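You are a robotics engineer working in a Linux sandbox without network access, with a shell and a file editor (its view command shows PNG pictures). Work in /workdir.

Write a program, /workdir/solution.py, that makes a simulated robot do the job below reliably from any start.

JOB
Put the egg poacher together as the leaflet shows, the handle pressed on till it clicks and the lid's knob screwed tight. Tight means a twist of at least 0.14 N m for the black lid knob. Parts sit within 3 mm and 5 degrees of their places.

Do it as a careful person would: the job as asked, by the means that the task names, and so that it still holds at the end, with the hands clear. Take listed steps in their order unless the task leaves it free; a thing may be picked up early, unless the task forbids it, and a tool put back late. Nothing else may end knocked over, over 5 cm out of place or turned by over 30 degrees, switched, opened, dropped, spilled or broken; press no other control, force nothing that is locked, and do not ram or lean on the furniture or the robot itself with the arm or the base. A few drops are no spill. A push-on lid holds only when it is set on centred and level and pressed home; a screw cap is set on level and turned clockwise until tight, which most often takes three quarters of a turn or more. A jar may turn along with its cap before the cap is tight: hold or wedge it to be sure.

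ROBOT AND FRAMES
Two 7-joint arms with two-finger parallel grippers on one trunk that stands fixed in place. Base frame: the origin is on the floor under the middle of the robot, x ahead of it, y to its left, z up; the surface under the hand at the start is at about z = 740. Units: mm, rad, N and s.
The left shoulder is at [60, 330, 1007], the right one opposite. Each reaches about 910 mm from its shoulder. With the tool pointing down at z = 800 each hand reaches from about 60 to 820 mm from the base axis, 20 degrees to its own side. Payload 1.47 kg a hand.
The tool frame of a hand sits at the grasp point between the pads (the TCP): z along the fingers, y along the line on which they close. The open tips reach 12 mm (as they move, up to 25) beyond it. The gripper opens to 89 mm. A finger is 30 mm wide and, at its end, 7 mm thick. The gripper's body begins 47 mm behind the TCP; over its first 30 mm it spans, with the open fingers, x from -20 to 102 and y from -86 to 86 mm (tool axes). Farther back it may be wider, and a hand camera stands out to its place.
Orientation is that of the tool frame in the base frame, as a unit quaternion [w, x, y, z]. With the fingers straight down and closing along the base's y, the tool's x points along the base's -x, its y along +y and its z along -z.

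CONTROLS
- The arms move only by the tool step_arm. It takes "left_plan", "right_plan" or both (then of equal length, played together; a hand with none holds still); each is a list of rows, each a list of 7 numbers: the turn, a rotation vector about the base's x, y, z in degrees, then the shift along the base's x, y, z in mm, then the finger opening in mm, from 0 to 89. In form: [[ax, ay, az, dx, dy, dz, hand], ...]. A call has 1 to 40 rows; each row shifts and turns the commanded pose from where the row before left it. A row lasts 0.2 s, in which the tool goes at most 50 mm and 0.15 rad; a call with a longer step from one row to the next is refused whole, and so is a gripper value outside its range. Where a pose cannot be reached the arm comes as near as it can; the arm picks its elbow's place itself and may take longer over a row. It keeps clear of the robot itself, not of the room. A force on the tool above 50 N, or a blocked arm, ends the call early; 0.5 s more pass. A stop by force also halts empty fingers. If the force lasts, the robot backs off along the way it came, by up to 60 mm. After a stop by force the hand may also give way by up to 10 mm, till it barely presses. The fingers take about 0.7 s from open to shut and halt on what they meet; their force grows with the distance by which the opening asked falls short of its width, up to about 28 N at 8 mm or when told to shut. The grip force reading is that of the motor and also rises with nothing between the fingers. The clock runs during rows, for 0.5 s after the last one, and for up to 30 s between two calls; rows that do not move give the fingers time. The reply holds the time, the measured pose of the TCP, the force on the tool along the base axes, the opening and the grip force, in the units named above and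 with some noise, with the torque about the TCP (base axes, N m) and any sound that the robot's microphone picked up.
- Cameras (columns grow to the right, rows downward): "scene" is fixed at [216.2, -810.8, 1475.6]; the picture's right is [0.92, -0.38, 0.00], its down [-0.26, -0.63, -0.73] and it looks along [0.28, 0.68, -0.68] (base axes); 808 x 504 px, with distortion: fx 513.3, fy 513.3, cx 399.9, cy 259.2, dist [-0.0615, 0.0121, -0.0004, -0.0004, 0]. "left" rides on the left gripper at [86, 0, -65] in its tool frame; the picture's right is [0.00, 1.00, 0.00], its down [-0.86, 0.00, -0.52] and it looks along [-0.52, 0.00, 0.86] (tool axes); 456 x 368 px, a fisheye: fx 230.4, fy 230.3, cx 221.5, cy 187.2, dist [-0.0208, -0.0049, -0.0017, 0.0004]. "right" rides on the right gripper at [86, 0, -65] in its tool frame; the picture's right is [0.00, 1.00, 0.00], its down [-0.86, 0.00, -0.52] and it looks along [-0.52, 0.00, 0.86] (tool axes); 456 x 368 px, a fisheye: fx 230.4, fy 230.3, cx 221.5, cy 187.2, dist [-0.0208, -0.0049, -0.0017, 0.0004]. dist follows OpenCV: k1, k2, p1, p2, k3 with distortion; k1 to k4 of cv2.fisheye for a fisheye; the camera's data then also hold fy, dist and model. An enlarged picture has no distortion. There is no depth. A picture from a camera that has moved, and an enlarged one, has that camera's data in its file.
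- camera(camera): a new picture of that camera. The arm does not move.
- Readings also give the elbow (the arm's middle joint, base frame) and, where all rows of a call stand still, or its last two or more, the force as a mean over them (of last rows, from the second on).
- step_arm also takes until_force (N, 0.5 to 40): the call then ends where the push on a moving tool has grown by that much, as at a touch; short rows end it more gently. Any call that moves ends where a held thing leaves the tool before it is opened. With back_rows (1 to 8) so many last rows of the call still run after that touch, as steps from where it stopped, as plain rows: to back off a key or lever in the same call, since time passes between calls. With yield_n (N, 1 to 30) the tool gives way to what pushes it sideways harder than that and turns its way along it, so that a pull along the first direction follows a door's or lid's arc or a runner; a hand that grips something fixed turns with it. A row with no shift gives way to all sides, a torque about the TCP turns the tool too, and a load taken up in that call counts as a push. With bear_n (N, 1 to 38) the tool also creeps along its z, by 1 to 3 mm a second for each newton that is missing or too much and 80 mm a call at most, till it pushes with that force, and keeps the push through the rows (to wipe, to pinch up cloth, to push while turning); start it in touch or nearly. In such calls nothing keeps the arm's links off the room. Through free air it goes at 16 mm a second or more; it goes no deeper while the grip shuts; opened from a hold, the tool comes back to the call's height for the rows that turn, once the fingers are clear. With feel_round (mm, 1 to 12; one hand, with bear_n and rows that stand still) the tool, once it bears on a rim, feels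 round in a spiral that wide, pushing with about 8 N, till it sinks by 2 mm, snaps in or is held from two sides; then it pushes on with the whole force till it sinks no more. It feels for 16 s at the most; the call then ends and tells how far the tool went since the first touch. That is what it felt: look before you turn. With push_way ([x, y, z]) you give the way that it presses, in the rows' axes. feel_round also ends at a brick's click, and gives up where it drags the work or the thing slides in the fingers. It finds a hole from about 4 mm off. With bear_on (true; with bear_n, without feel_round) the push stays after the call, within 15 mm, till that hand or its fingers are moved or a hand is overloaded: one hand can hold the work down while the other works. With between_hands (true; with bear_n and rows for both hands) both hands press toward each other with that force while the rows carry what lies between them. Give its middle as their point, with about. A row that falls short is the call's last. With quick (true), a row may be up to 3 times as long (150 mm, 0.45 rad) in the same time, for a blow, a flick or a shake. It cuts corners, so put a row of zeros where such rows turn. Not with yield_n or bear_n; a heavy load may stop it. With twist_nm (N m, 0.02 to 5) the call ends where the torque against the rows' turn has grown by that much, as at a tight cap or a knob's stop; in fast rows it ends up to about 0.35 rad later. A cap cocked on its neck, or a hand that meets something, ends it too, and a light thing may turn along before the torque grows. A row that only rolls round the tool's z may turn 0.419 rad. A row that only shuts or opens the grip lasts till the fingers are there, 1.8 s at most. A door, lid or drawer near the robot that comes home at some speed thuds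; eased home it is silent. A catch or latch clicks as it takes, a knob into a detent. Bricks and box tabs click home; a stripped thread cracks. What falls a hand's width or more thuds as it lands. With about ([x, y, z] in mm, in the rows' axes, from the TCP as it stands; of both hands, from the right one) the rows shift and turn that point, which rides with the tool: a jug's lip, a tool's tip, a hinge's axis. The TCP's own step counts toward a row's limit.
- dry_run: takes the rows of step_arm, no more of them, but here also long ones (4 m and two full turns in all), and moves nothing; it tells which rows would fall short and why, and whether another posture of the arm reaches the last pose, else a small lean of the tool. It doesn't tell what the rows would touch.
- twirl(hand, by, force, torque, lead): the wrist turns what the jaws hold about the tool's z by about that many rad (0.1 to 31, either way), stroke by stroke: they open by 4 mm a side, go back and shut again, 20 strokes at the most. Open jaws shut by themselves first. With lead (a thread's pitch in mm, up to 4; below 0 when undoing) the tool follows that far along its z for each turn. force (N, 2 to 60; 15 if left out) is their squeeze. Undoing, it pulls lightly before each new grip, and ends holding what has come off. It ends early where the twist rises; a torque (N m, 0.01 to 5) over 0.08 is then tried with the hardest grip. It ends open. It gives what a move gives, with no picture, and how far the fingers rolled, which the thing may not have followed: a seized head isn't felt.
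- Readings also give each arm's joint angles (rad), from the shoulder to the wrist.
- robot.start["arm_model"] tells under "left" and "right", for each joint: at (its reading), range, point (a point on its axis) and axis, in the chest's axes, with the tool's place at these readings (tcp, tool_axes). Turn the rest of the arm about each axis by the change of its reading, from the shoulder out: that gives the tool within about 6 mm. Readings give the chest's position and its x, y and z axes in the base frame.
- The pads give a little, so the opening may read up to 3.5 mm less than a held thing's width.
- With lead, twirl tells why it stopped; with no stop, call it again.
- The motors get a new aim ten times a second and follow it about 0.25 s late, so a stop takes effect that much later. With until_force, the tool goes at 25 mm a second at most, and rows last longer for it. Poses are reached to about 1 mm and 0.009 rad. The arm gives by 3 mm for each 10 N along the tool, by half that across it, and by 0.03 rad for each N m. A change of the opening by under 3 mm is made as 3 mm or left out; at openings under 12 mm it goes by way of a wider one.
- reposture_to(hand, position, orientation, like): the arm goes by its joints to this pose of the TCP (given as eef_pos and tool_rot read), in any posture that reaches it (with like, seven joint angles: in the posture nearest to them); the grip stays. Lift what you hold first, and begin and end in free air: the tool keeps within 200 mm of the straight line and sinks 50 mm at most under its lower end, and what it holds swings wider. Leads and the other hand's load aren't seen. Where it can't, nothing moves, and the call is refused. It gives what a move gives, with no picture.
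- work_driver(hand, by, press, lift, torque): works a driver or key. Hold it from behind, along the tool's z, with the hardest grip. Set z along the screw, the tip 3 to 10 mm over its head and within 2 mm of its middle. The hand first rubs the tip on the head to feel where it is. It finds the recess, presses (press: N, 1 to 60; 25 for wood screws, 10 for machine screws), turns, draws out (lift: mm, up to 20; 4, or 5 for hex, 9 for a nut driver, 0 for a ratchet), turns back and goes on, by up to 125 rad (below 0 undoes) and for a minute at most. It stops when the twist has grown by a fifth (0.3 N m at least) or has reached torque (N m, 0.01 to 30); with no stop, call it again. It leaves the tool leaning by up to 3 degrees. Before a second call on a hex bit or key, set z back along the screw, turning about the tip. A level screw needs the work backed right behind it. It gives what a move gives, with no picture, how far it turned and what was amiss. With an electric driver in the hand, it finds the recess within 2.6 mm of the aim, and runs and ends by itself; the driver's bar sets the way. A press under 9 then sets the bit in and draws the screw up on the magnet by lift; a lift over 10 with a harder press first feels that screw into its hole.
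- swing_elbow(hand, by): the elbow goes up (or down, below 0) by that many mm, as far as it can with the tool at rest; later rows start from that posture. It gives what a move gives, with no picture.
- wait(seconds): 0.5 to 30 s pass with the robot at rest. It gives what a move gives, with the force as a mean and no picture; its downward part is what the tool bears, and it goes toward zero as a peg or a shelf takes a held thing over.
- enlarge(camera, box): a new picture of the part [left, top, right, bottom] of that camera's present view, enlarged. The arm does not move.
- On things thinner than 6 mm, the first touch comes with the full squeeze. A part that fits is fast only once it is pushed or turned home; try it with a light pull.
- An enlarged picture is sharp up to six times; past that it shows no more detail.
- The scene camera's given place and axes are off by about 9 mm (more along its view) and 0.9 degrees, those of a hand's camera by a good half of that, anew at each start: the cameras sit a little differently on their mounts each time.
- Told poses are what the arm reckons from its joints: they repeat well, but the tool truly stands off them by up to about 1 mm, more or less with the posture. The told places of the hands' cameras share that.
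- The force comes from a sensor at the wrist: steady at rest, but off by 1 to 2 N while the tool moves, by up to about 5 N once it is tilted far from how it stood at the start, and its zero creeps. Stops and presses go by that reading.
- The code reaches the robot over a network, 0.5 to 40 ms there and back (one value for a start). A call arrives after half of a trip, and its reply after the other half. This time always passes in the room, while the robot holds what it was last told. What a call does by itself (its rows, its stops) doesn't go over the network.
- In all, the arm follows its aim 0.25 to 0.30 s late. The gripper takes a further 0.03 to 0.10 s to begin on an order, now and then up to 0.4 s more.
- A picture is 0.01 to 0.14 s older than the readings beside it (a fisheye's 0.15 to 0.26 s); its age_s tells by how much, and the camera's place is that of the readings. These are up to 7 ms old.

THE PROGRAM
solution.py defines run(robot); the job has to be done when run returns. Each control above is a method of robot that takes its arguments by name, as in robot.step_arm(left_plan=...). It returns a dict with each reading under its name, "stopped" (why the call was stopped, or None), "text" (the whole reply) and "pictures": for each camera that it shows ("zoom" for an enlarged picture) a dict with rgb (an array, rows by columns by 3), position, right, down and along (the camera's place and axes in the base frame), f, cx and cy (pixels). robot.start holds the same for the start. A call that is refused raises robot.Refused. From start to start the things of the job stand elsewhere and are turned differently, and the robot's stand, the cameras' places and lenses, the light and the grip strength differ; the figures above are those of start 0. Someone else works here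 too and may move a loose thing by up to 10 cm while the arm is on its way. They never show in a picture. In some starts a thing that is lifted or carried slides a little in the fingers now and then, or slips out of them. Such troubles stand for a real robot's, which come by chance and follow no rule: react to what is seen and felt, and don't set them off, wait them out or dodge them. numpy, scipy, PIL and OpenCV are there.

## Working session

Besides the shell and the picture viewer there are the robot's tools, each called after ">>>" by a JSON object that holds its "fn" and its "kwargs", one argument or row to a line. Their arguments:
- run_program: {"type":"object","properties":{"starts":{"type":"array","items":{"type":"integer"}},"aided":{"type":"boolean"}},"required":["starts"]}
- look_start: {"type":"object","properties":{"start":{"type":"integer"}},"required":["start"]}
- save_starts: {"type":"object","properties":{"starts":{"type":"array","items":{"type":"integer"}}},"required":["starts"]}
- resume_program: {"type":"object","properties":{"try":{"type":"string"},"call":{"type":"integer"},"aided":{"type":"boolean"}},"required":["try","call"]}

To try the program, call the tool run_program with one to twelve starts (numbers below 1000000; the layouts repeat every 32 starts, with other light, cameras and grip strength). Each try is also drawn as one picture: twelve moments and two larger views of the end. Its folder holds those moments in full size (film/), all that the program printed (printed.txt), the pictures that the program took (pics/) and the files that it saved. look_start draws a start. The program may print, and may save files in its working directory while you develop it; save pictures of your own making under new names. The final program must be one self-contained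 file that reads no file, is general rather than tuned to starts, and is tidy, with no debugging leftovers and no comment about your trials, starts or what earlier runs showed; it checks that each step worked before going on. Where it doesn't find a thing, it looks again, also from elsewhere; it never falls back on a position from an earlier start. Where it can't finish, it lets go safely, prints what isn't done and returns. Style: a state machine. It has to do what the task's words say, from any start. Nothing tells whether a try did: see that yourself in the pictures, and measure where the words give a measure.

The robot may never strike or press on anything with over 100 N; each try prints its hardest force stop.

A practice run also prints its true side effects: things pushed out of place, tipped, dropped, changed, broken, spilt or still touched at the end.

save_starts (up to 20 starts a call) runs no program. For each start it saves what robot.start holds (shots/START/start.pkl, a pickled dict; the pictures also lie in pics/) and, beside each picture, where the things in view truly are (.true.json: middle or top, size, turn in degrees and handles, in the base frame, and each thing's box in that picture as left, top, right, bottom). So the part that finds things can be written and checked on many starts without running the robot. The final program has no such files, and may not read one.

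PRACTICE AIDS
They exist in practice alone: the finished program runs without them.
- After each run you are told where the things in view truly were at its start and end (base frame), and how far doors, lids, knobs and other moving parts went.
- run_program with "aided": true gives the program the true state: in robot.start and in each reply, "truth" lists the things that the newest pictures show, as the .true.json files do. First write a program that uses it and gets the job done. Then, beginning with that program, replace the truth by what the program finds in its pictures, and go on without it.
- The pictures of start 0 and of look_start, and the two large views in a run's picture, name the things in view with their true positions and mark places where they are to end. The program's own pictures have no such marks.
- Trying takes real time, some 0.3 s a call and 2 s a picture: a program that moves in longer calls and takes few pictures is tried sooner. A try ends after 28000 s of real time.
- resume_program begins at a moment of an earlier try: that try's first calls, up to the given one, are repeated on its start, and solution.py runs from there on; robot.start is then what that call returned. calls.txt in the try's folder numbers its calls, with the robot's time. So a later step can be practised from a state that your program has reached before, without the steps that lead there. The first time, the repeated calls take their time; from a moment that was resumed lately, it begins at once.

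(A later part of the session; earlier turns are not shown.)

View /tmp/m.png

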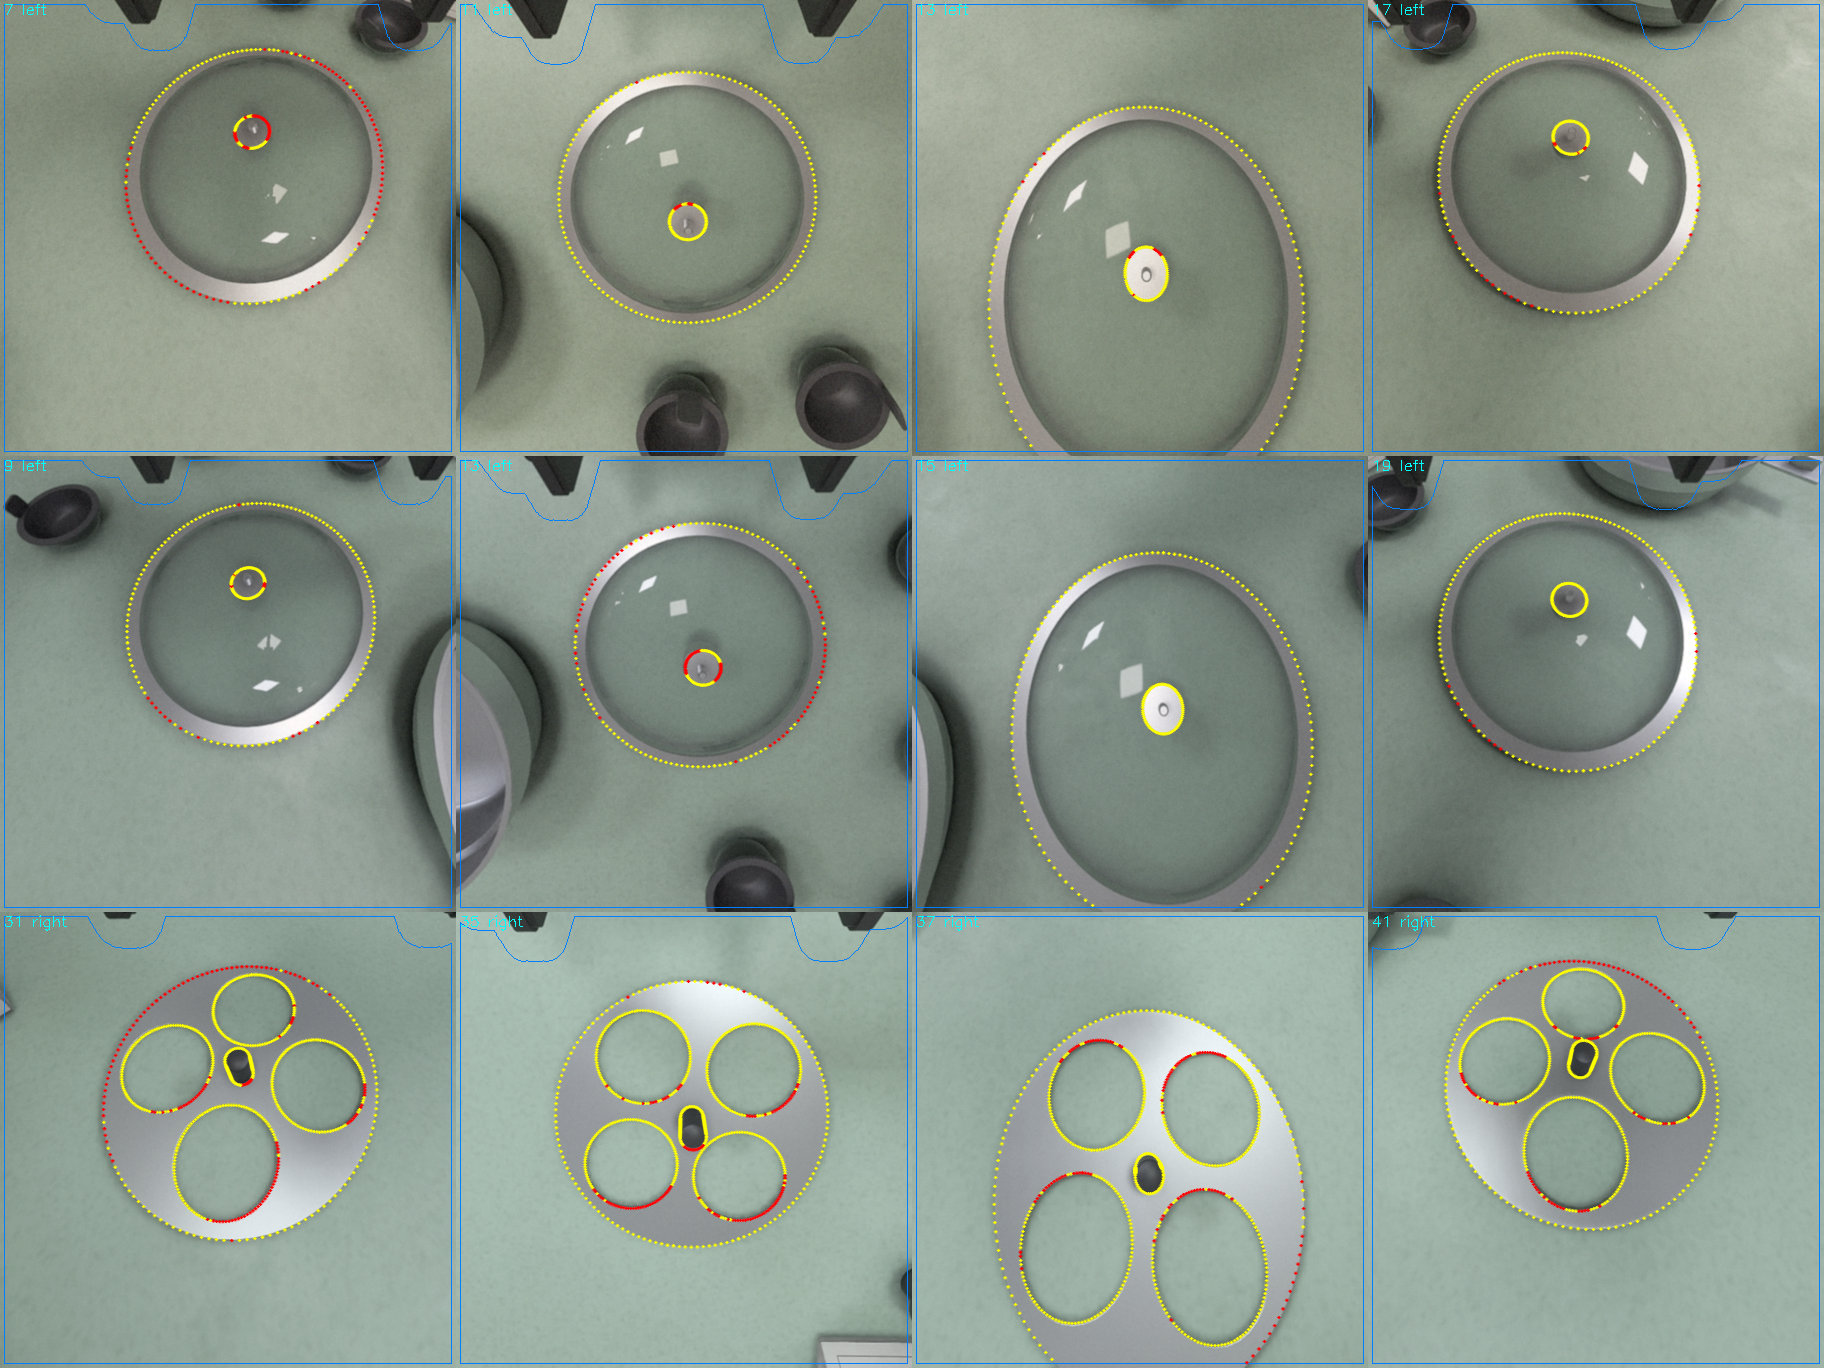

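```bash
cd /workdir && ls -la . src dev && cat src/a_geometry.py
```

```text
.:
total 88
drwxr-xr-x  9 agent agent  4096 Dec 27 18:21 .
drwxr-xr-x 22 root  root   4096 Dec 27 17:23 ..
drwxr-xr-x  2 agent agent  4096 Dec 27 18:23 __pycache__
drwxr-xr-x  2 agent agent  4096 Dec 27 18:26 dev
drwxr-xr-x  2 agent agent  4096 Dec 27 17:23 pics
drwxr-xr-x 30 agent agent  4096 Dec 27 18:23 runs
drwxr-xr-x 18 agent agent  4096 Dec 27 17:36 shots
-rw-r--r--  1 agent agent 41599 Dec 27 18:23 solution.py
drwxr-xr-x  2 agent agent  4096 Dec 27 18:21 src
drwxr-xr-x  3 agent agent  4096 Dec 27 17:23 start0

dev:
total 76
drwxr-xr-x 2 agent agent 4096 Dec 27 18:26 .
drwxr-xr-x 9 agent agent 4096 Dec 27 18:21 ..
-rwxr-xr-x 1 agent agent  286 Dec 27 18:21 build.sh
-rw-r--r-- 1 agent agent 1003 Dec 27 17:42 cal1.py
-rw-r--r-- 1 agent agent 3115 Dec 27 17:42 cal2.py
-rw-r--r-- 1 agent agent 2539 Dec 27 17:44 cal3.py
-rw-r--r-- 1 agent agent  908 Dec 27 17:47 cal4.py
-rw-r--r-- 1 agent agent 1124 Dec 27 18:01 e1.py
-rw-r--r-- 1 agent agent 6635 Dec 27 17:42 geo.py
-rw-r--r-- 1 agent agent  767 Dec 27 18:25 joints.py
-rw-r--r-- 1 agent agent 1702 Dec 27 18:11 layouts.py
-rw-r--r-- 1 agent agent 2308 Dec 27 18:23 load.py
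-rw-r--r-- 1 agent agent 1111 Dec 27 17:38 mont.py
-rw-r--r-- 1 agent agent 1311 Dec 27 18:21 suffix.py
-rw-r--r-- 1 agent agent  783 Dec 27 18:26 t_cal.py
-rw-r--r-- 1 agent agent 1639 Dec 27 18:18 t_map.py
-rw-r--r-- 1 agent agent 4472 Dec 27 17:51 xlib.py

src:
total 56
drwxr-xr-x 2 agent agent  4096 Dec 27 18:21 .
drwxr-xr-x 9 agent agent  4096 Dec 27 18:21 ..
-rw-r--r-- 1 agent agent  7342 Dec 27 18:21 a_geometry.py
-rw-r--r-- 1 agent agent 20637 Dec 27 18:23 b_vision.py
-rw-r--r-- 1 agent agent  7183 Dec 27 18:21 c_hand.py
-rw-r--r-- 1 agent agent  2774 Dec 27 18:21 d_scene.py
-rw-r--r-- 1 agent agent  2352 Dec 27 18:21 e_job.py
"""Puts the egg poacher together: handle, rack, four cups, lid and knob.

Lengths are in mm, angles in degrees, forces in N. A pose is a 4x4 matrix, in the base frame
unless said otherwise. Parts are found with the hand cameras: first roughly, on a map of the
table, then exactly, by fitting their outlines in close pictures.
"""
from dataclasses import dataclass
from itertools import product

import cv2
import numpy as np
from scipy.ndimage import gaussian_filter1d, map_coordinates, maximum_filter1d
from scipy.spatial.transform import Rotation


class Trouble(Exception):
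    """A step did not go as it should."""


# ---------------------------------------------------------------------------------- poses

def pose_of(position=(0, 0, 0), turn=(0, 0, 0)):
    """The pose with this position and rotation vector."""
    pose = np.eye(4)
    pose[:3, :3] = cv2.Rodrigues(np.radians(np.asarray(turn, float)))[0]
    pose[:3, 3] = position
    return pose


def upright(x=0, y=0, z=0, yaw=0):
    return pose_of((x, y, z), (0, 0, yaw))


def shifted(pose, x=0, y=0, z=0):
    return pose_of((x, y, z)) @ pose


def apply(pose, points):
    return np.asarray(points, float) @ pose[:3, :3].T + pose[:3, 3]


def inverse(pose):
    return np.linalg.inv(pose)


def yaw_of(pose):
    return np.degrees(np.arctan2(pose[1, 0], pose[0, 0]))


def tilt_of(pose):
    return np.degrees(np.arccos(np.clip(abs(pose[2, 2]), 0, 1)))


def turn_between(start, goal):
    return Rotation.from_matrix(goal[:3, :3] @ start[:3, :3].T).as_rotvec(degrees=True)


def apart(a, b):
    """The distance and the angle between two poses."""
    return np.linalg.norm(a[:3, 3] - b[:3, 3]), np.linalg.norm(turn_between(a, b))


def heading(angle):
    return np.array([np.cos(np.radians(angle)), np.sin(np.radians(angle))])


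def bearing(vector):
    return np.degrees(np.arctan2(vector[1], vector[0]))


def wrap(angle, period=360):
    return (angle + period / 2) % period - period / 2


# --------------------------------------------------------------------------------- shapes

@dataclass
class Solid:
    """A convex piece of a part, and how its outline shows in a picture."""
    points: np.ndarray
    channel: str        # "light" or "green"
    sign: int           # 1 if the channel is higher outside, -1 if inside, 0 if either
    layer: int = 0      # it hides the outlines of its own layer and of lower ones
    opaque: bool = True

    def moved(self, pose, layer):
        return Solid(apply(pose, self.points), self.channel, self.sign, layer, self.opaque)


def lathe(*profile, centre=(0, 0), count=72):
    """Points on rings, each given as (radius, height)."""
    x, y = heading(np.arange(count) * 360 / count)
    return np.vstack([np.column_stack([centre[0] + r * x, centre[1] + r * y, np.full(count, z)])
                      for r, z in profile])


def bar(ends, widths, heights, corners=(0, 0)):
    """Points on a bar along x, with a width and a corner radius at each end."""
    points = []
    for x, width, radius, way in zip(ends, widths, corners, (-1, 1)):
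        for (c, s), side, z in product(heading(np.linspace(0, 90, 5)).T, (-1, 1), heights):
            points.append((x + way * radius * (c - 1), side * (width / 2 + radius * (s - 1)), z))
    return np.array(points)


@dataclass
class Kind:
    """A kind of part. Its origin lies at its foot; x points along its bracket, tail or tab."""
    name: str
    solids: list
    blocks: list        # the room it takes: (from x, to x, radius, top)
    symmetry: float     # the turn after which it looks the same; 0 if it is round
    width: float = 0    # between the fingers
    grip_z: float = 0   # height at which the fingers hold it
    tip_z: float = 0    # height of the fingertips then
    opening: float = 0  # of the fingers before and after the grip


TABLE_Z = 740.0
PAN_RADIUS, PAN_RIM, PAN_FLOOR = 101.5, 64, 4.5
LUG_RADIUS, BRACKET_TOP, LUG_TOP = 130.3, 50, 62.5
HANDLE_TOP, HOLE_CIRCLE, LID_BOSS = 18, 54.1, 42
RACK_SEAT, CUP_SEAT, LID_SEAT = 41, 20, 57
HOLE_BEARINGS = (45, 135, 225, 315)

PAN = Kind("pan", [
    Solid(lathe((PAN_RADIUS, PAN_RIM), count=144), "green", 1, layer=1),
    Solid(bar((97, 148.3), (26, 26), [BRACKET_TOP - 0.3]), "green", 1),
], [(0, 0, PAN_RADIUS, PAN_RIM), (100, 136, 14, LUG_TOP)], 360)
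LUG = Solid(bar((120.3, 140.3), (8, 8), [LUG_TOP - 0.3], (1, 1)), "light", 0, layer=1)

HANDLE = Kind("handle", [
    Solid(bar((-17.95, 22.05), (26, 26), (0, HANDLE_TOP), (5, 5)), "light", 1),
    Solid(bar((20, 110.6), (21, 28), (0, HANDLE_TOP)), "light", 1),
    Solid(bar((110.6, 155.4), (28, 24.5), (0, HANDLE_TOP), (0, 5)), "light", 1),
], [(-6, 143, 15, HANDLE_TOP)], 360, width=26, grip_z=10, tip_z=3.5, opening=56)

RACK = Kind("rack", [
    Solid(lathe((94.6, 2), count=144), "green", 1, opaque=False),
    *[Solid(lathe((32.3, 2), centre=HOLE_CIRCLE * heading(a)), "green", -1, opaque=False)
      for a in HOLE_BEARINGS],
    Solid(lathe((8, 2), (8, 30), (6, 32), count=36), "light", 1, layer=1),
], [(0, 0, 94.6, 2), (0, 0, 8, 32)], 90, width=16, grip_z=18, tip_z=6, opening=46)

CUP = Kind("cup", [
    Solid(lathe((36, 25), (36, 27)), "light", 1),
    Solid(lathe((19, 0.5), (22.8, 3), (26.8, 9), (30.15, 17), (31.5, 25)), "light", 1),
    Solid(np.array([(x, side * y, z) for x in (32.5, 35) for side in (-1, 1)
                    for y, z in ((9, 27), (9, 40.3), (8.1, 42.4), (6, 43.3))]), "light", 1),
], [(0, 0, 36, 43.3)], 360, width=72, grip_z=26, tip_z=18, opening=89)

LID = Kind("lid", [
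    Solid(lathe((102.1, 10.3), count=144), "green", 1, opaque=False),
    Solid(lathe((12.5, LID_BOSS), count=48), "green", 1, opaque=False),
], [(0, 0, 102.1, 12), (0, 0, 60, 30), (0, 0, 13, 53.5)], 0,
    width=26, grip_z=37, tip_z=31.5, opening=56)

KNOB = Kind("knob", [
    Solid(lathe((12.5, 0), (12.5, 12), count=48), "light", 1),
    Solid(lathe((12.5, 12), (19, 18), (19, 25.6), (18.1, 27.1), (16, 28), count=48), "light", 1),
], [(0, 0, 19, 28)], 0, width=38, grip_z=22, tip_z=12, opening=66)

LEAFLET_HALF, LEAFLET_LEAN, LEAFLET_TOP, LEAFLET_DEPTH = 215, 32, 270, 190


def fingertip(opening):
    """How far the fingertips reach beyond the TCP; they swing on 55 mm links."""
    return np.sqrt(55 ** 2 - (opening / 2 - 9.035) ** 2) - 29.74


def gripper_boxes(opening):
    """The gripper as boxes in the tool frame: ((x, x), (y, y), (z, z))."""
    tip, inner = fingertip(opening), opening / 2
    boxes = [((-20, 20), (-55, 55), (-77, -47))]
    for side in (-1, 1):
        boxes += [((-15, 15), (side * inner, side * (inner + 7)), (tip - 15, tip)),
                  ((-16, 16), (side * inner, side * (inner + 14)), (tip - 55, tip - 15)),
                  ((-19, 19), (side * inner, side * (inner + 26)), (-50, tip - 36)),
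                  ((-19, 19), (side * inner / 2, side * min(inner + 48, 86)), (-70, tip - 53))]
    return boxes


def gripper_points(opening):
    """Points all over the gripper, its camera and the wrist, in the tool frame."""
    boxes = gripper_boxes(opening) + [((66, 104), (-22, 22), (-90, -46)),
                                      ((-40, 60), (-60, 60), (-150, -85)),
                                      ((-80, 50), (-50, 50), (-250, -150))]
    return np.array([point for box in boxes for point in product(
        *[np.linspace(a, b, 2 + int(abs(b - a) // 25)) for a, b in box])])
```

```bash
cd /workdir && cat src/b_vision.py
```

```text
# ------------------------------------------------------------------------------- pictures

class Camera:
    """What has been learnt about one hand's camera."""

    def __init__(self):
        self.mount = np.eye(4)      # its true pose in the frame that it is told to have
        self.table_green = None     # how green the table looks to it


class View:
    """One picture of a hand's camera, with the geometry to read it."""

    def __init__(self, picture, camera, tool, opening):
        self.camera, self.tool = camera, tool
        rgb = np.asarray(picture["rgb"], np.float32)
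        self.channels = {"light": rgb.mean(2),
                         "green": rgb[..., 1] - (rgb[..., 0] + rgb[..., 2]) / 2}
        u, _, vt = np.linalg.svd(np.array([picture[k] for k in ("right", "down", "along")]).T)
        self.told = pose_of(picture["position"])
        self.told[:3, :3] = u @ vt
        self.focal = np.array([picture["f"], picture.get("fy", picture["f"])], float)
        self.centre = np.array([picture["cx"], picture["cy"]], float)
        self.fisheye = picture["dist"] if picture.get("model") == "fisheye" else None
        self.clear = np.zeros(rgb.shape[:2], np.uint8)
        self.clear[4:-4, 4:-4] = 1
        if self.fisheye is not None:
            rows, columns = np.indices(self.clear.shape)
            self.clear[np.hypot(columns - self.centre[0], rows - self.centre[1])
                       > 1.02 * self.focal[0]] = 0
        for box in gripper_boxes(opening):
            self.hide(apply(tool, list(product(*box))), 2 if camera.mount[:3, 3].any() else 7)

    @property
    def eye(self):
        return (self.told @ self.camera.mount)[:3, 3]

    def pixels(self, points, mount=None):
        frame = self.told @ (self.camera.mount if mount is None else mount)
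        local = (points - frame[:3, 3]) @ frame[:3, :3]
        if self.fisheye is None:
            scale = 1 / np.maximum(local[..., 2], 1)
        else:
            radius = np.hypot(local[..., 0], local[..., 1]) + 1e-9
            angle = np.arctan2(radius, local[..., 2])
            bend = np.polyval([*self.fisheye[::-1], 1], np.minimum(angle, 1.3) ** 2)
            scale = angle * bend / radius
        return self.centre + self.focal * local[..., :2] * scale[..., None]

    def outline(self, points, step):
        """Evenly spaced points on the outline of a convex solid, and the way it runs there."""
        rays = points - self.eye
        middle = rays.mean(0) / np.linalg.norm(rays.mean(0))
        across = np.linalg.svd(middle[None])[2][1:]
        if np.dot(np.cross(*across), middle) < 0:
            across = across[::-1]
        flat = rays @ across.T / np.maximum(rays @ middle, 1)[:, None]
        corners = points[cv2.convexHull(flat.astype(np.float32), returnPoints=False)[:, 0]]
        sides = np.roll(corners, -1, 0) - corners
        lengths = np.linalg.norm(sides, axis=1) + 1e-9
        ends = np.cumsum(lengths)
        along = np.arange(step / 2, ends[-1], step)
        side = np.searchsorted(ends, along)
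        ways = sides[side] / lengths[side, None]
        return corners[side] + ways * (along - ends[side] + lengths[side])[:, None], ways

    def silhouette(self, points, margin=0):
        """The mask of the pixels that a convex solid covers."""
        mask = np.zeros_like(self.clear)
        border = np.clip(self.pixels(self.outline(points, 1.5)[0]), -5000, 5000)
        polygon = [np.round(border * 8).astype(np.int32)]
        cv2.fillPoly(mask, polygon, 1, shift=3)
        width = 2 + 2 * margin * self.focal[0] / np.linalg.norm(points.mean(0) - self.eye)
        cv2.polylines(mask, polygon, True, 1, int(width), shift=3)
        return mask

    def hide(self, points, margin):
        """Leaves what a convex solid covers out of all later measurements."""
        self.clear &= 1 - self.silhouette(points, margin)


def lookup(mask, pixels):
    return map_coordinates(mask, [pixels[:, 1], pixels[:, 0]], order=0) > 0


# -------------------------------------------------------------------------- outline fitting

EDGE_CONTRAST = {"light": 0.2, "green": 0.04}   # slope of a clear edge, per pixel and brightness
FAINTEST_EDGE = 0.3


class Edges:
    """Points on a part's outline in one view, and the edge strength across it at each."""

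    def __init__(self, view, solids, pose, reach):
        self.view = view
        placed = [apply(pose, solid.points) for solid in solids]
        masks = [view.silhouette(points, 0.3) if solid.opaque else None
                 for solid, points in zip(solids, placed)]
        samples = []
        for index, solid in enumerate(solids):
            points, ways = view.outline(placed[index], 0.5 + np.ptp(solid.points, axis=0).max() / 50)
            free = view.clear.copy()
            for other, mask in enumerate(masks):
                if other != index and mask is not None and solids[other].layer >= solid.layer:
                    free &= 1 - mask
            seen = lookup(free, view.pixels(points))
            samples.append((points[seen], ways[seen], np.full(seen.sum(), index)))
        points, ways, self.solid = (np.concatenate(column) for column in zip(*samples))
        self.points = apply(inverse(pose), points)
        self.pixels = view.pixels(points)
        along = view.pixels(points + 0.1 * ways) - self.pixels
        along /= np.linalg.norm(along, axis=1, keepdims=True) + 1e-12
        self.normals = np.column_stack([along[:, 1], -along[:, 0]])
        self.scale = view.focal[0] / np.linalg.norm(points - view.eye, axis=1)     # pixels a mm
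        self.half = int(2 * (reach * self.scale.max(initial=0) + 1.5))
        self.strength = self.profiles(solids, along)

    def profiles(self, solids, along):
        """The edge strength along each normal, in steps of half a pixel."""
        steps = np.arange(-self.half - 6, self.half + 7) / 2
        grid = (self.pixels[:, None, None] + steps[:, None, None] * self.normals[:, None, None]
                + np.arange(-1.5, 2)[:, None] * along[:, None, None])

        def sample(channel, rows):
            return map_coordinates(self.view.channels[channel], [grid[rows, ..., 1], grid[rows, ..., 0]],
                                   order=1, mode="nearest").mean(2)

        strength = np.zeros((len(grid), len(steps)))
        for index, solid in enumerate(solids):
            rows = self.solid == index
            level = sample("light", rows).mean(1, keepdims=True) + 20
            slope = 2 * gaussian_filter1d(sample(solid.channel, rows), 2, axis=1, order=1)
            slope /= level * EDGE_CONTRAST[solid.channel]
            strength[rows] = slope * solid.sign if solid.sign else abs(slope)
        return strength[:, 6:-6]

    def offsets(self, pose, mount=None):
        """How far each point moves along its normal if the part has this pose."""
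        moved = self.view.pixels(apply(pose, self.points), mount) - self.pixels
        return (moved * self.normals).sum(1) / self.scale

    def peaks(self):
        """The offset of the strongest edge on each normal, and whether there is one."""
        best = self.strength[:, 1:-1].argmax(1) + 1
        before, top, after = (self.strength[np.arange(len(best)), best + k] for k in (-1, 0, 1))
        between = np.clip(0.5 * (before - after) / np.minimum(before - 2 * top + after, -1e-6), -1, 1)
        found = (top > FAINTEST_EDGE) & (top >= before) & (top >= after)
        return (best + between - self.half) / 2 / self.scale, found

    def support(self, offsets, slack):
        """For each row of offsets, the sum of the edge strength within slack of them."""
        if not len(self.points):
            return np.zeros(len(offsets))
        near = maximum_filter1d(self.strength, 1 + 2 * int(2 * slack * self.scale.mean()), axis=1)
        near = np.tanh(np.maximum(near, 0) ** 2 * 2)
        index = np.clip(np.round(2 * offsets * self.scale).astype(int) + self.half, 0, 2 * self.half)
        return near[np.arange(len(self.points)), index].sum(1)


@dataclass
class Fit:
    pose: np.ndarray
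    matched: int        # outline points that lie on an edge in the pictures
    visible: int

    @property
    def quality(self):
        return self.matched / max(self.visible, 20)


def nudged(pose, change, pivot):
    """The pose after a shift and a turn, given in a frame that rides with it."""
    return pose @ pivot @ pose_of(change[:3], change[3:6]) @ inverse(pivot)


def solve(misses, spread, start, tolerance):
    """Robust least squares; spread tells how far each unknown may stray from zero."""
    free = np.flatnonzero(spread)
    values = np.array(start, float)
    for _ in range(6):
        miss = misses(values)
        slopes = np.column_stack([(misses(values + 0.01 * np.eye(len(values))[k]) - miss) / 0.01
                                  for k in free])
        weights = 1 / (1 + (miss / tolerance) ** 2) ** 2 / tolerance ** 2 / 8
        prior = 1 / np.asarray(spread, float)[free] ** 2
        values[free] -= np.linalg.solve(slopes.T @ (slopes * weights[:, None]) + np.diag(prior),
                                        slopes.T @ (miss * weights) + prior * values[free])
    return values


def sweep(views, solids, pose, ranges, pivot):
    """Tries all changes within ranges (three shifts, three turns) for the best outline."""
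    free = np.flatnonzero(ranges)
    size = max(np.linalg.norm(apply(inverse(pivot), solid.points), axis=1).max() for solid in solids)
    levers = np.array([1, 1, 1, *[np.radians(size)] * 3])
    extents = np.asarray(ranges) * levers
    step = max(0.6, (np.prod(2 * extents[free]) / 5000) ** (1 / len(free)))
    counts = np.ceil(extents[free] / step).astype(int)
    changes = np.array(list(product(*[np.linspace(-ranges[k], ranges[k], 2 * count + 1)
                                      for k, count in zip(free, counts)])))
    score = np.zeros(len(changes))
    for view in views:
        edges = Edges(view, solids, pose, np.linalg.norm(extents))
        slopes = np.array([edges.offsets(nudged(pose, np.eye(6)[k], pivot)) for k in free])
        score += edges.support(changes @ slopes, step * 0.6)
    best = np.zeros(6)
    best[free] = changes[score.argmax()]
    return best


def fit_outline(views, solids, pose, ranges, spread, pivot=np.eye(4)):
    """Fits a part's pose to the views: a sweep over ranges, then least squares on the edges."""
    change = sweep(views, solids, pose, ranges, pivot) if np.any(ranges) else np.zeros(6)
    for reach in (2.5, 1.2, 0.6):
        edges = [Edges(view, solids, nudged(pose, change, pivot), reach) for view in views]
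        peaks = [each.peaks() for each in edges]

        def misses(values):
            trial = nudged(pose, values, pivot)
            return np.concatenate([(each.offsets(trial) - offset)[found]
                                   for each, (offset, found) in zip(edges, peaks)])

        change = solve(misses, spread, change, reach / 2 + 0.2)
    pose = nudged(pose, change, pivot)
    matched = sum((found & (abs(each.offsets(pose) - offset) < 0.35 + 0.8 / each.scale)).sum()
                  for each, (offset, found) in zip(edges, peaks))
    return Fit(pose, int(matched), sum(len(each.points) for each in edges))


def fit_standing(views, kind, pose, reach, turn=0, solids=None):
    """Fits a part that stands upright at a known height."""
    spread = (20, 20, 0.5, 0, 0, 20 if kind.symmetry else 0)
    return fit_outline(views, solids or kind.solids, pose,
                       (reach, reach, 0, 0, 0, turn if kind.symmetry else 0), spread)


def best_yaw(views, solids, pose, yaws, slack, only):
    """The turn about the part's axis at which the outline of the solid `only` shows best."""
    def support(yaw):
        total = 0
        for view in views:
            edges = Edges(view, solids, pose @ upright(yaw=yaw), slack)
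            edges.strength[edges.solid != only] = 0
            total += edges.support(np.zeros((1, len(edges.points))), slack)[0]
        return total
    return pose @ upright(yaw=max(yaws, key=support))


def calibrate(views, kind, pose):
    """Finds how the camera sits on its mount, from views of one part from several sides."""
    camera = views[0].camera
    fits = [fit_outline([view], kind.solids, pose, (24, 24, 12, 0, 0, 0),
                        (30, 30, 15, 1, 1, 10 if kind.symmetry else 0)) for view in views]
    poses, mount = [each.pose for each in fits], camera.mount
    spread = [30, 30, 1, 0.1, 0.1, 10 if kind.symmetry else 0, 8, 8, 8, 1.5, 1.5, 1.5]
    values = np.zeros(12)
    for reach, tolerance in ((1.2, 20), (2.5, 1), (1.2, 0.5), (0.8, 0.4)):
        edges = [Edges(view, kind.solids, seen, reach) for view, seen in zip(views, poses)]
        peaks = [each.peaks() for each in edges]

        def misses(trial):
            part, lens = pose @ pose_of(trial[:3], trial[3:6]), mount @ pose_of(trial[6:9], trial[9:])
            return np.concatenate([(each.offsets(part, lens) - offset)[found]
                                   for each, (offset, found) in zip(edges, peaks)])

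        values = solve(misses, np.multiply(spread, max(1, tolerance)), values, tolerance)
        camera.mount = mount @ pose_of(values[6:9], values[9:])
        poses = [pose @ pose_of(values[:3], values[3:6])] * len(views)
    matched = [(found & (abs(each.offsets(poses[0]) - offset) < 0.8)).mean()
               for each, (offset, found) in zip(edges, peaks)]
    return poses[0], min(matched)


# ------------------------------------------------------------------------------ table map

CELL = 2.5
MAP_X, MAP_Y = np.meshgrid(np.arange(100, 1200, CELL), np.arange(-850, 850, CELL), indexing="ij")


class TableMap:
    """Wide views of the table, laid over each other on level planes, to find things roughly."""

    def __init__(self, views, table_z):
        self.views, self.table_z = views, table_z
        self.clear = [view.clear.copy() for view in views]
        self.layers, self.places = {}, {}
        self.features = [self.classify(view) for view in views]
        bare = (self.layer("bare", 0) > 0.6).astype(np.uint8)
        bare = cv2.morphologyEx(bare, cv2.MORPH_OPEN, np.ones((25, 25), np.uint8))
        contours = cv2.findContours(bare, cv2.RETR_EXTERNAL, cv2.CHAIN_APPROX_SIMPLE)[0]
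        if not contours:
            raise Trouble("the table is not in view")
        corners = cv2.boxPoints(cv2.minAreaRect(max(contours, key=cv2.contourArea)))
        self.corners = corners[:, ::-1] * CELL + [MAP_X[0, 0], MAP_Y[0, 0]]
        self.on_table = cv2.erode(cv2.fillConvexPoly(0 * bare, corners.astype(np.int32), 1),
                                  np.ones((9, 9), np.uint8))

    def classify(self, view):
        """For each pixel, how much it looks like bare table, like a black part, like steel."""
        light, green = (cv2.GaussianBlur(view.channels[name], (0, 0), 0.8) for name in ("light", "green"))
        green = green / (light + 10)
        pixels = self.place(view, 0)[0][::4, ::4].reshape(-1, 2)
        pixels = pixels[lookup(view.clear, pixels)].astype(int)
        greens, lights = green[pixels[:, 1], pixels[:, 0]], light[pixels[:, 1], pixels[:, 0]]
        greenest = greens > np.percentile(greens, 70)
        table_green, table_light = np.median(greens[greenest]), np.median(lights[greenest])
        dark = np.clip((0.5 - light / table_light) / 0.15, 0, 1)
        steel = np.clip((table_green - green - 0.055) / 0.06, 0, 1) * (1 - dark)
        return {"dark": dark, "steel": steel, "bare": 1 - dark - steel, "thing": dark + steel}

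    def place(self, view, height):
        """Where the cells at a height lie in a view, and how well it sees them."""
        if (view, height) not in self.places:
            cells = np.dstack([MAP_X, MAP_Y, np.full_like(MAP_X, self.table_z + height)])
            rays = view.eye - cells
            weights = 1e4 * rays[..., 2] ** 2 / (rays ** 2).sum(2) ** 2
            self.places[view, height] = view.pixels(cells).astype(np.float32), weights.astype(np.float32)
        return self.places[view, height]

    def layer(self, feature, height):
        """The mean of a feature over the views, on the plane at that height."""
        total, weight = 0, 1e-6
        for view, clear, features in zip(self.views, self.clear, self.features):
            pixels, weights = self.place(view, height)
            weights = weights * cv2.remap(clear, pixels, None, cv2.INTER_NEAREST)
            total = total + weights * cv2.remap(features[feature], pixels, None, cv2.INTER_LINEAR)
            weight = weight + weights
        return (total / weight).astype(np.float32)

    def erase(self, points, margin=5):
        """Takes a thing that has been found out of the views."""
        for view, clear in zip(self.views, self.clear):
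            clear &= 1 - view.silhouette(points, margin)

    def match(self, feature, height, size, inside, outside, yaws=(0,)):
        """The best place for a pattern, and its score: the feature inside less that outside."""
        layer = self.layer(feature, height) * self.on_table
        cells = np.arange(-(size // CELL), size // CELL + 1) * CELL
        best = -1, None
        for yaw in yaws:
            (c, s), x, y = heading(yaw), cells[:, None], cells[None, :]
            u, v = c * x + s * y, c * y - s * x
            plus, minus = inside(u, v), outside(u, v)
            score = cv2.filter2D(layer, -1, (plus / plus.sum() - minus / minus.sum()).astype(np.float32))
            cell = np.unravel_index(score.argmax(), score.shape)
            if score[cell] > best[0]:
                best = score[cell], upright(MAP_X[cell], MAP_Y[cell], self.table_z, yaw)
        return best

    def find_leaflet(self):
        """The pose of the middle of the leaflet's lower edge, x pointing into it."""
        score, pose = self.match(
            "thing", 0, 250,
            lambda u, v: (abs(u - 15) < 15) & (abs(v) < LEAFLET_HALF),
            lambda u, v: (abs(u) < 30) & (abs(v) < LEAFLET_HALF + 30) & ((u < 0) | (abs(v) > LEAFLET_HALF)),
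            range(-45, 46, 3))
        if score < 0.5:
            return None
        top = LEAFLET_TOP * np.tan(np.radians(LEAFLET_LEAN))
        self.erase(apply(pose, [(x, side * LEAFLET_HALF, z) for side in (-1, 1)
                                for x, z in ((0, 0), (top, LEAFLET_TOP), (LEAFLET_DEPTH, 0))]), 8)
        return pose

    def find(self, kind):
        """The pose of the clearest part of this kind that is not found yet, or None."""
        def ring(low, high):
            return lambda u, v: (np.hypot(u, v) >= low) & (np.hypot(u, v) <= high)

        def holes(radius):
            offset = HOLE_CIRCLE / np.sqrt(2)
            return lambda u, v: np.hypot(abs(u) - offset, abs(v) - offset) < radius

        def shaft(margin):
            return lambda u, v: (abs(u) < 86 + margin) & (abs(v) < 12 + margin)

        pattern = {
            "pan": ("thing", PAN_RIM, 120, ring(0, 100), ring(104, 118)),
            "lid": ("steel", 11, 120, ring(93, 101), lambda u, v: ring(60, 86)(u, v) | ring(107, 118)(u, v)),
            "rack": ("steel", 2, 110, lambda u, v: ring(14, 93)(u, v) & ~holes(34)(u, v),
                     lambda u, v: holes(29)(u, v) | ring(98, 108)(u, v), range(0, 90, 5)),
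            "handle": ("dark", 10, 110, shaft(0), lambda u, v: shaft(16)(u, v) & ~shaft(4)(u, v), range(0, 180, 4)),
            "cup": ("dark", 24, 55, ring(0, 34), ring(39, 52)),
            "knob": ("dark", 22, 35, ring(0, 17), ring(22, 33)),
        }[kind.name]
        score, pose = self.match(*pattern)
        self.last_score = score
        if score < (0.27 if kind is LID else 0.45):
            return None
        if kind is PAN:
            pose = pose @ upright(yaw=self.bracket_yaw(pose))
            self.erase(apply(pose, lathe((PAN_RADIUS, PAN_RIM), (85, 0))))
        if kind is HANDLE:
            pose = pose @ upright(-HANDLE_MIDDLE)
        if kind is CUP:
            self.erase(apply(pose, lathe((36, 43), (36, 25), (22, 0))))
        for solid in kind.solids:
            self.erase(apply(pose, solid.points))
        return pose

    def bracket_yaw(self, pose):
        """The way in which a narrow thing sticks out from the pan's rim."""
        layer = self.layer("thing", BRACKET_TOP)

        def mean(yaw, offsets):
            cells = apply(pose @ upright(yaw=yaw), list(product(range(112, 146, 3), offsets, [0])))
            return map_coordinates(layer, ((cells[:, :2] - [MAP_X[0, 0], MAP_Y[0, 0]]) / CELL).T, order=1).mean()

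        return max(range(360), key=lambda yaw: mean(yaw, (-10, -5, 0, 5, 10)) - mean(yaw, (-22, -17, 17, 22)))


HANDLE_MIDDLE = 68.7
```

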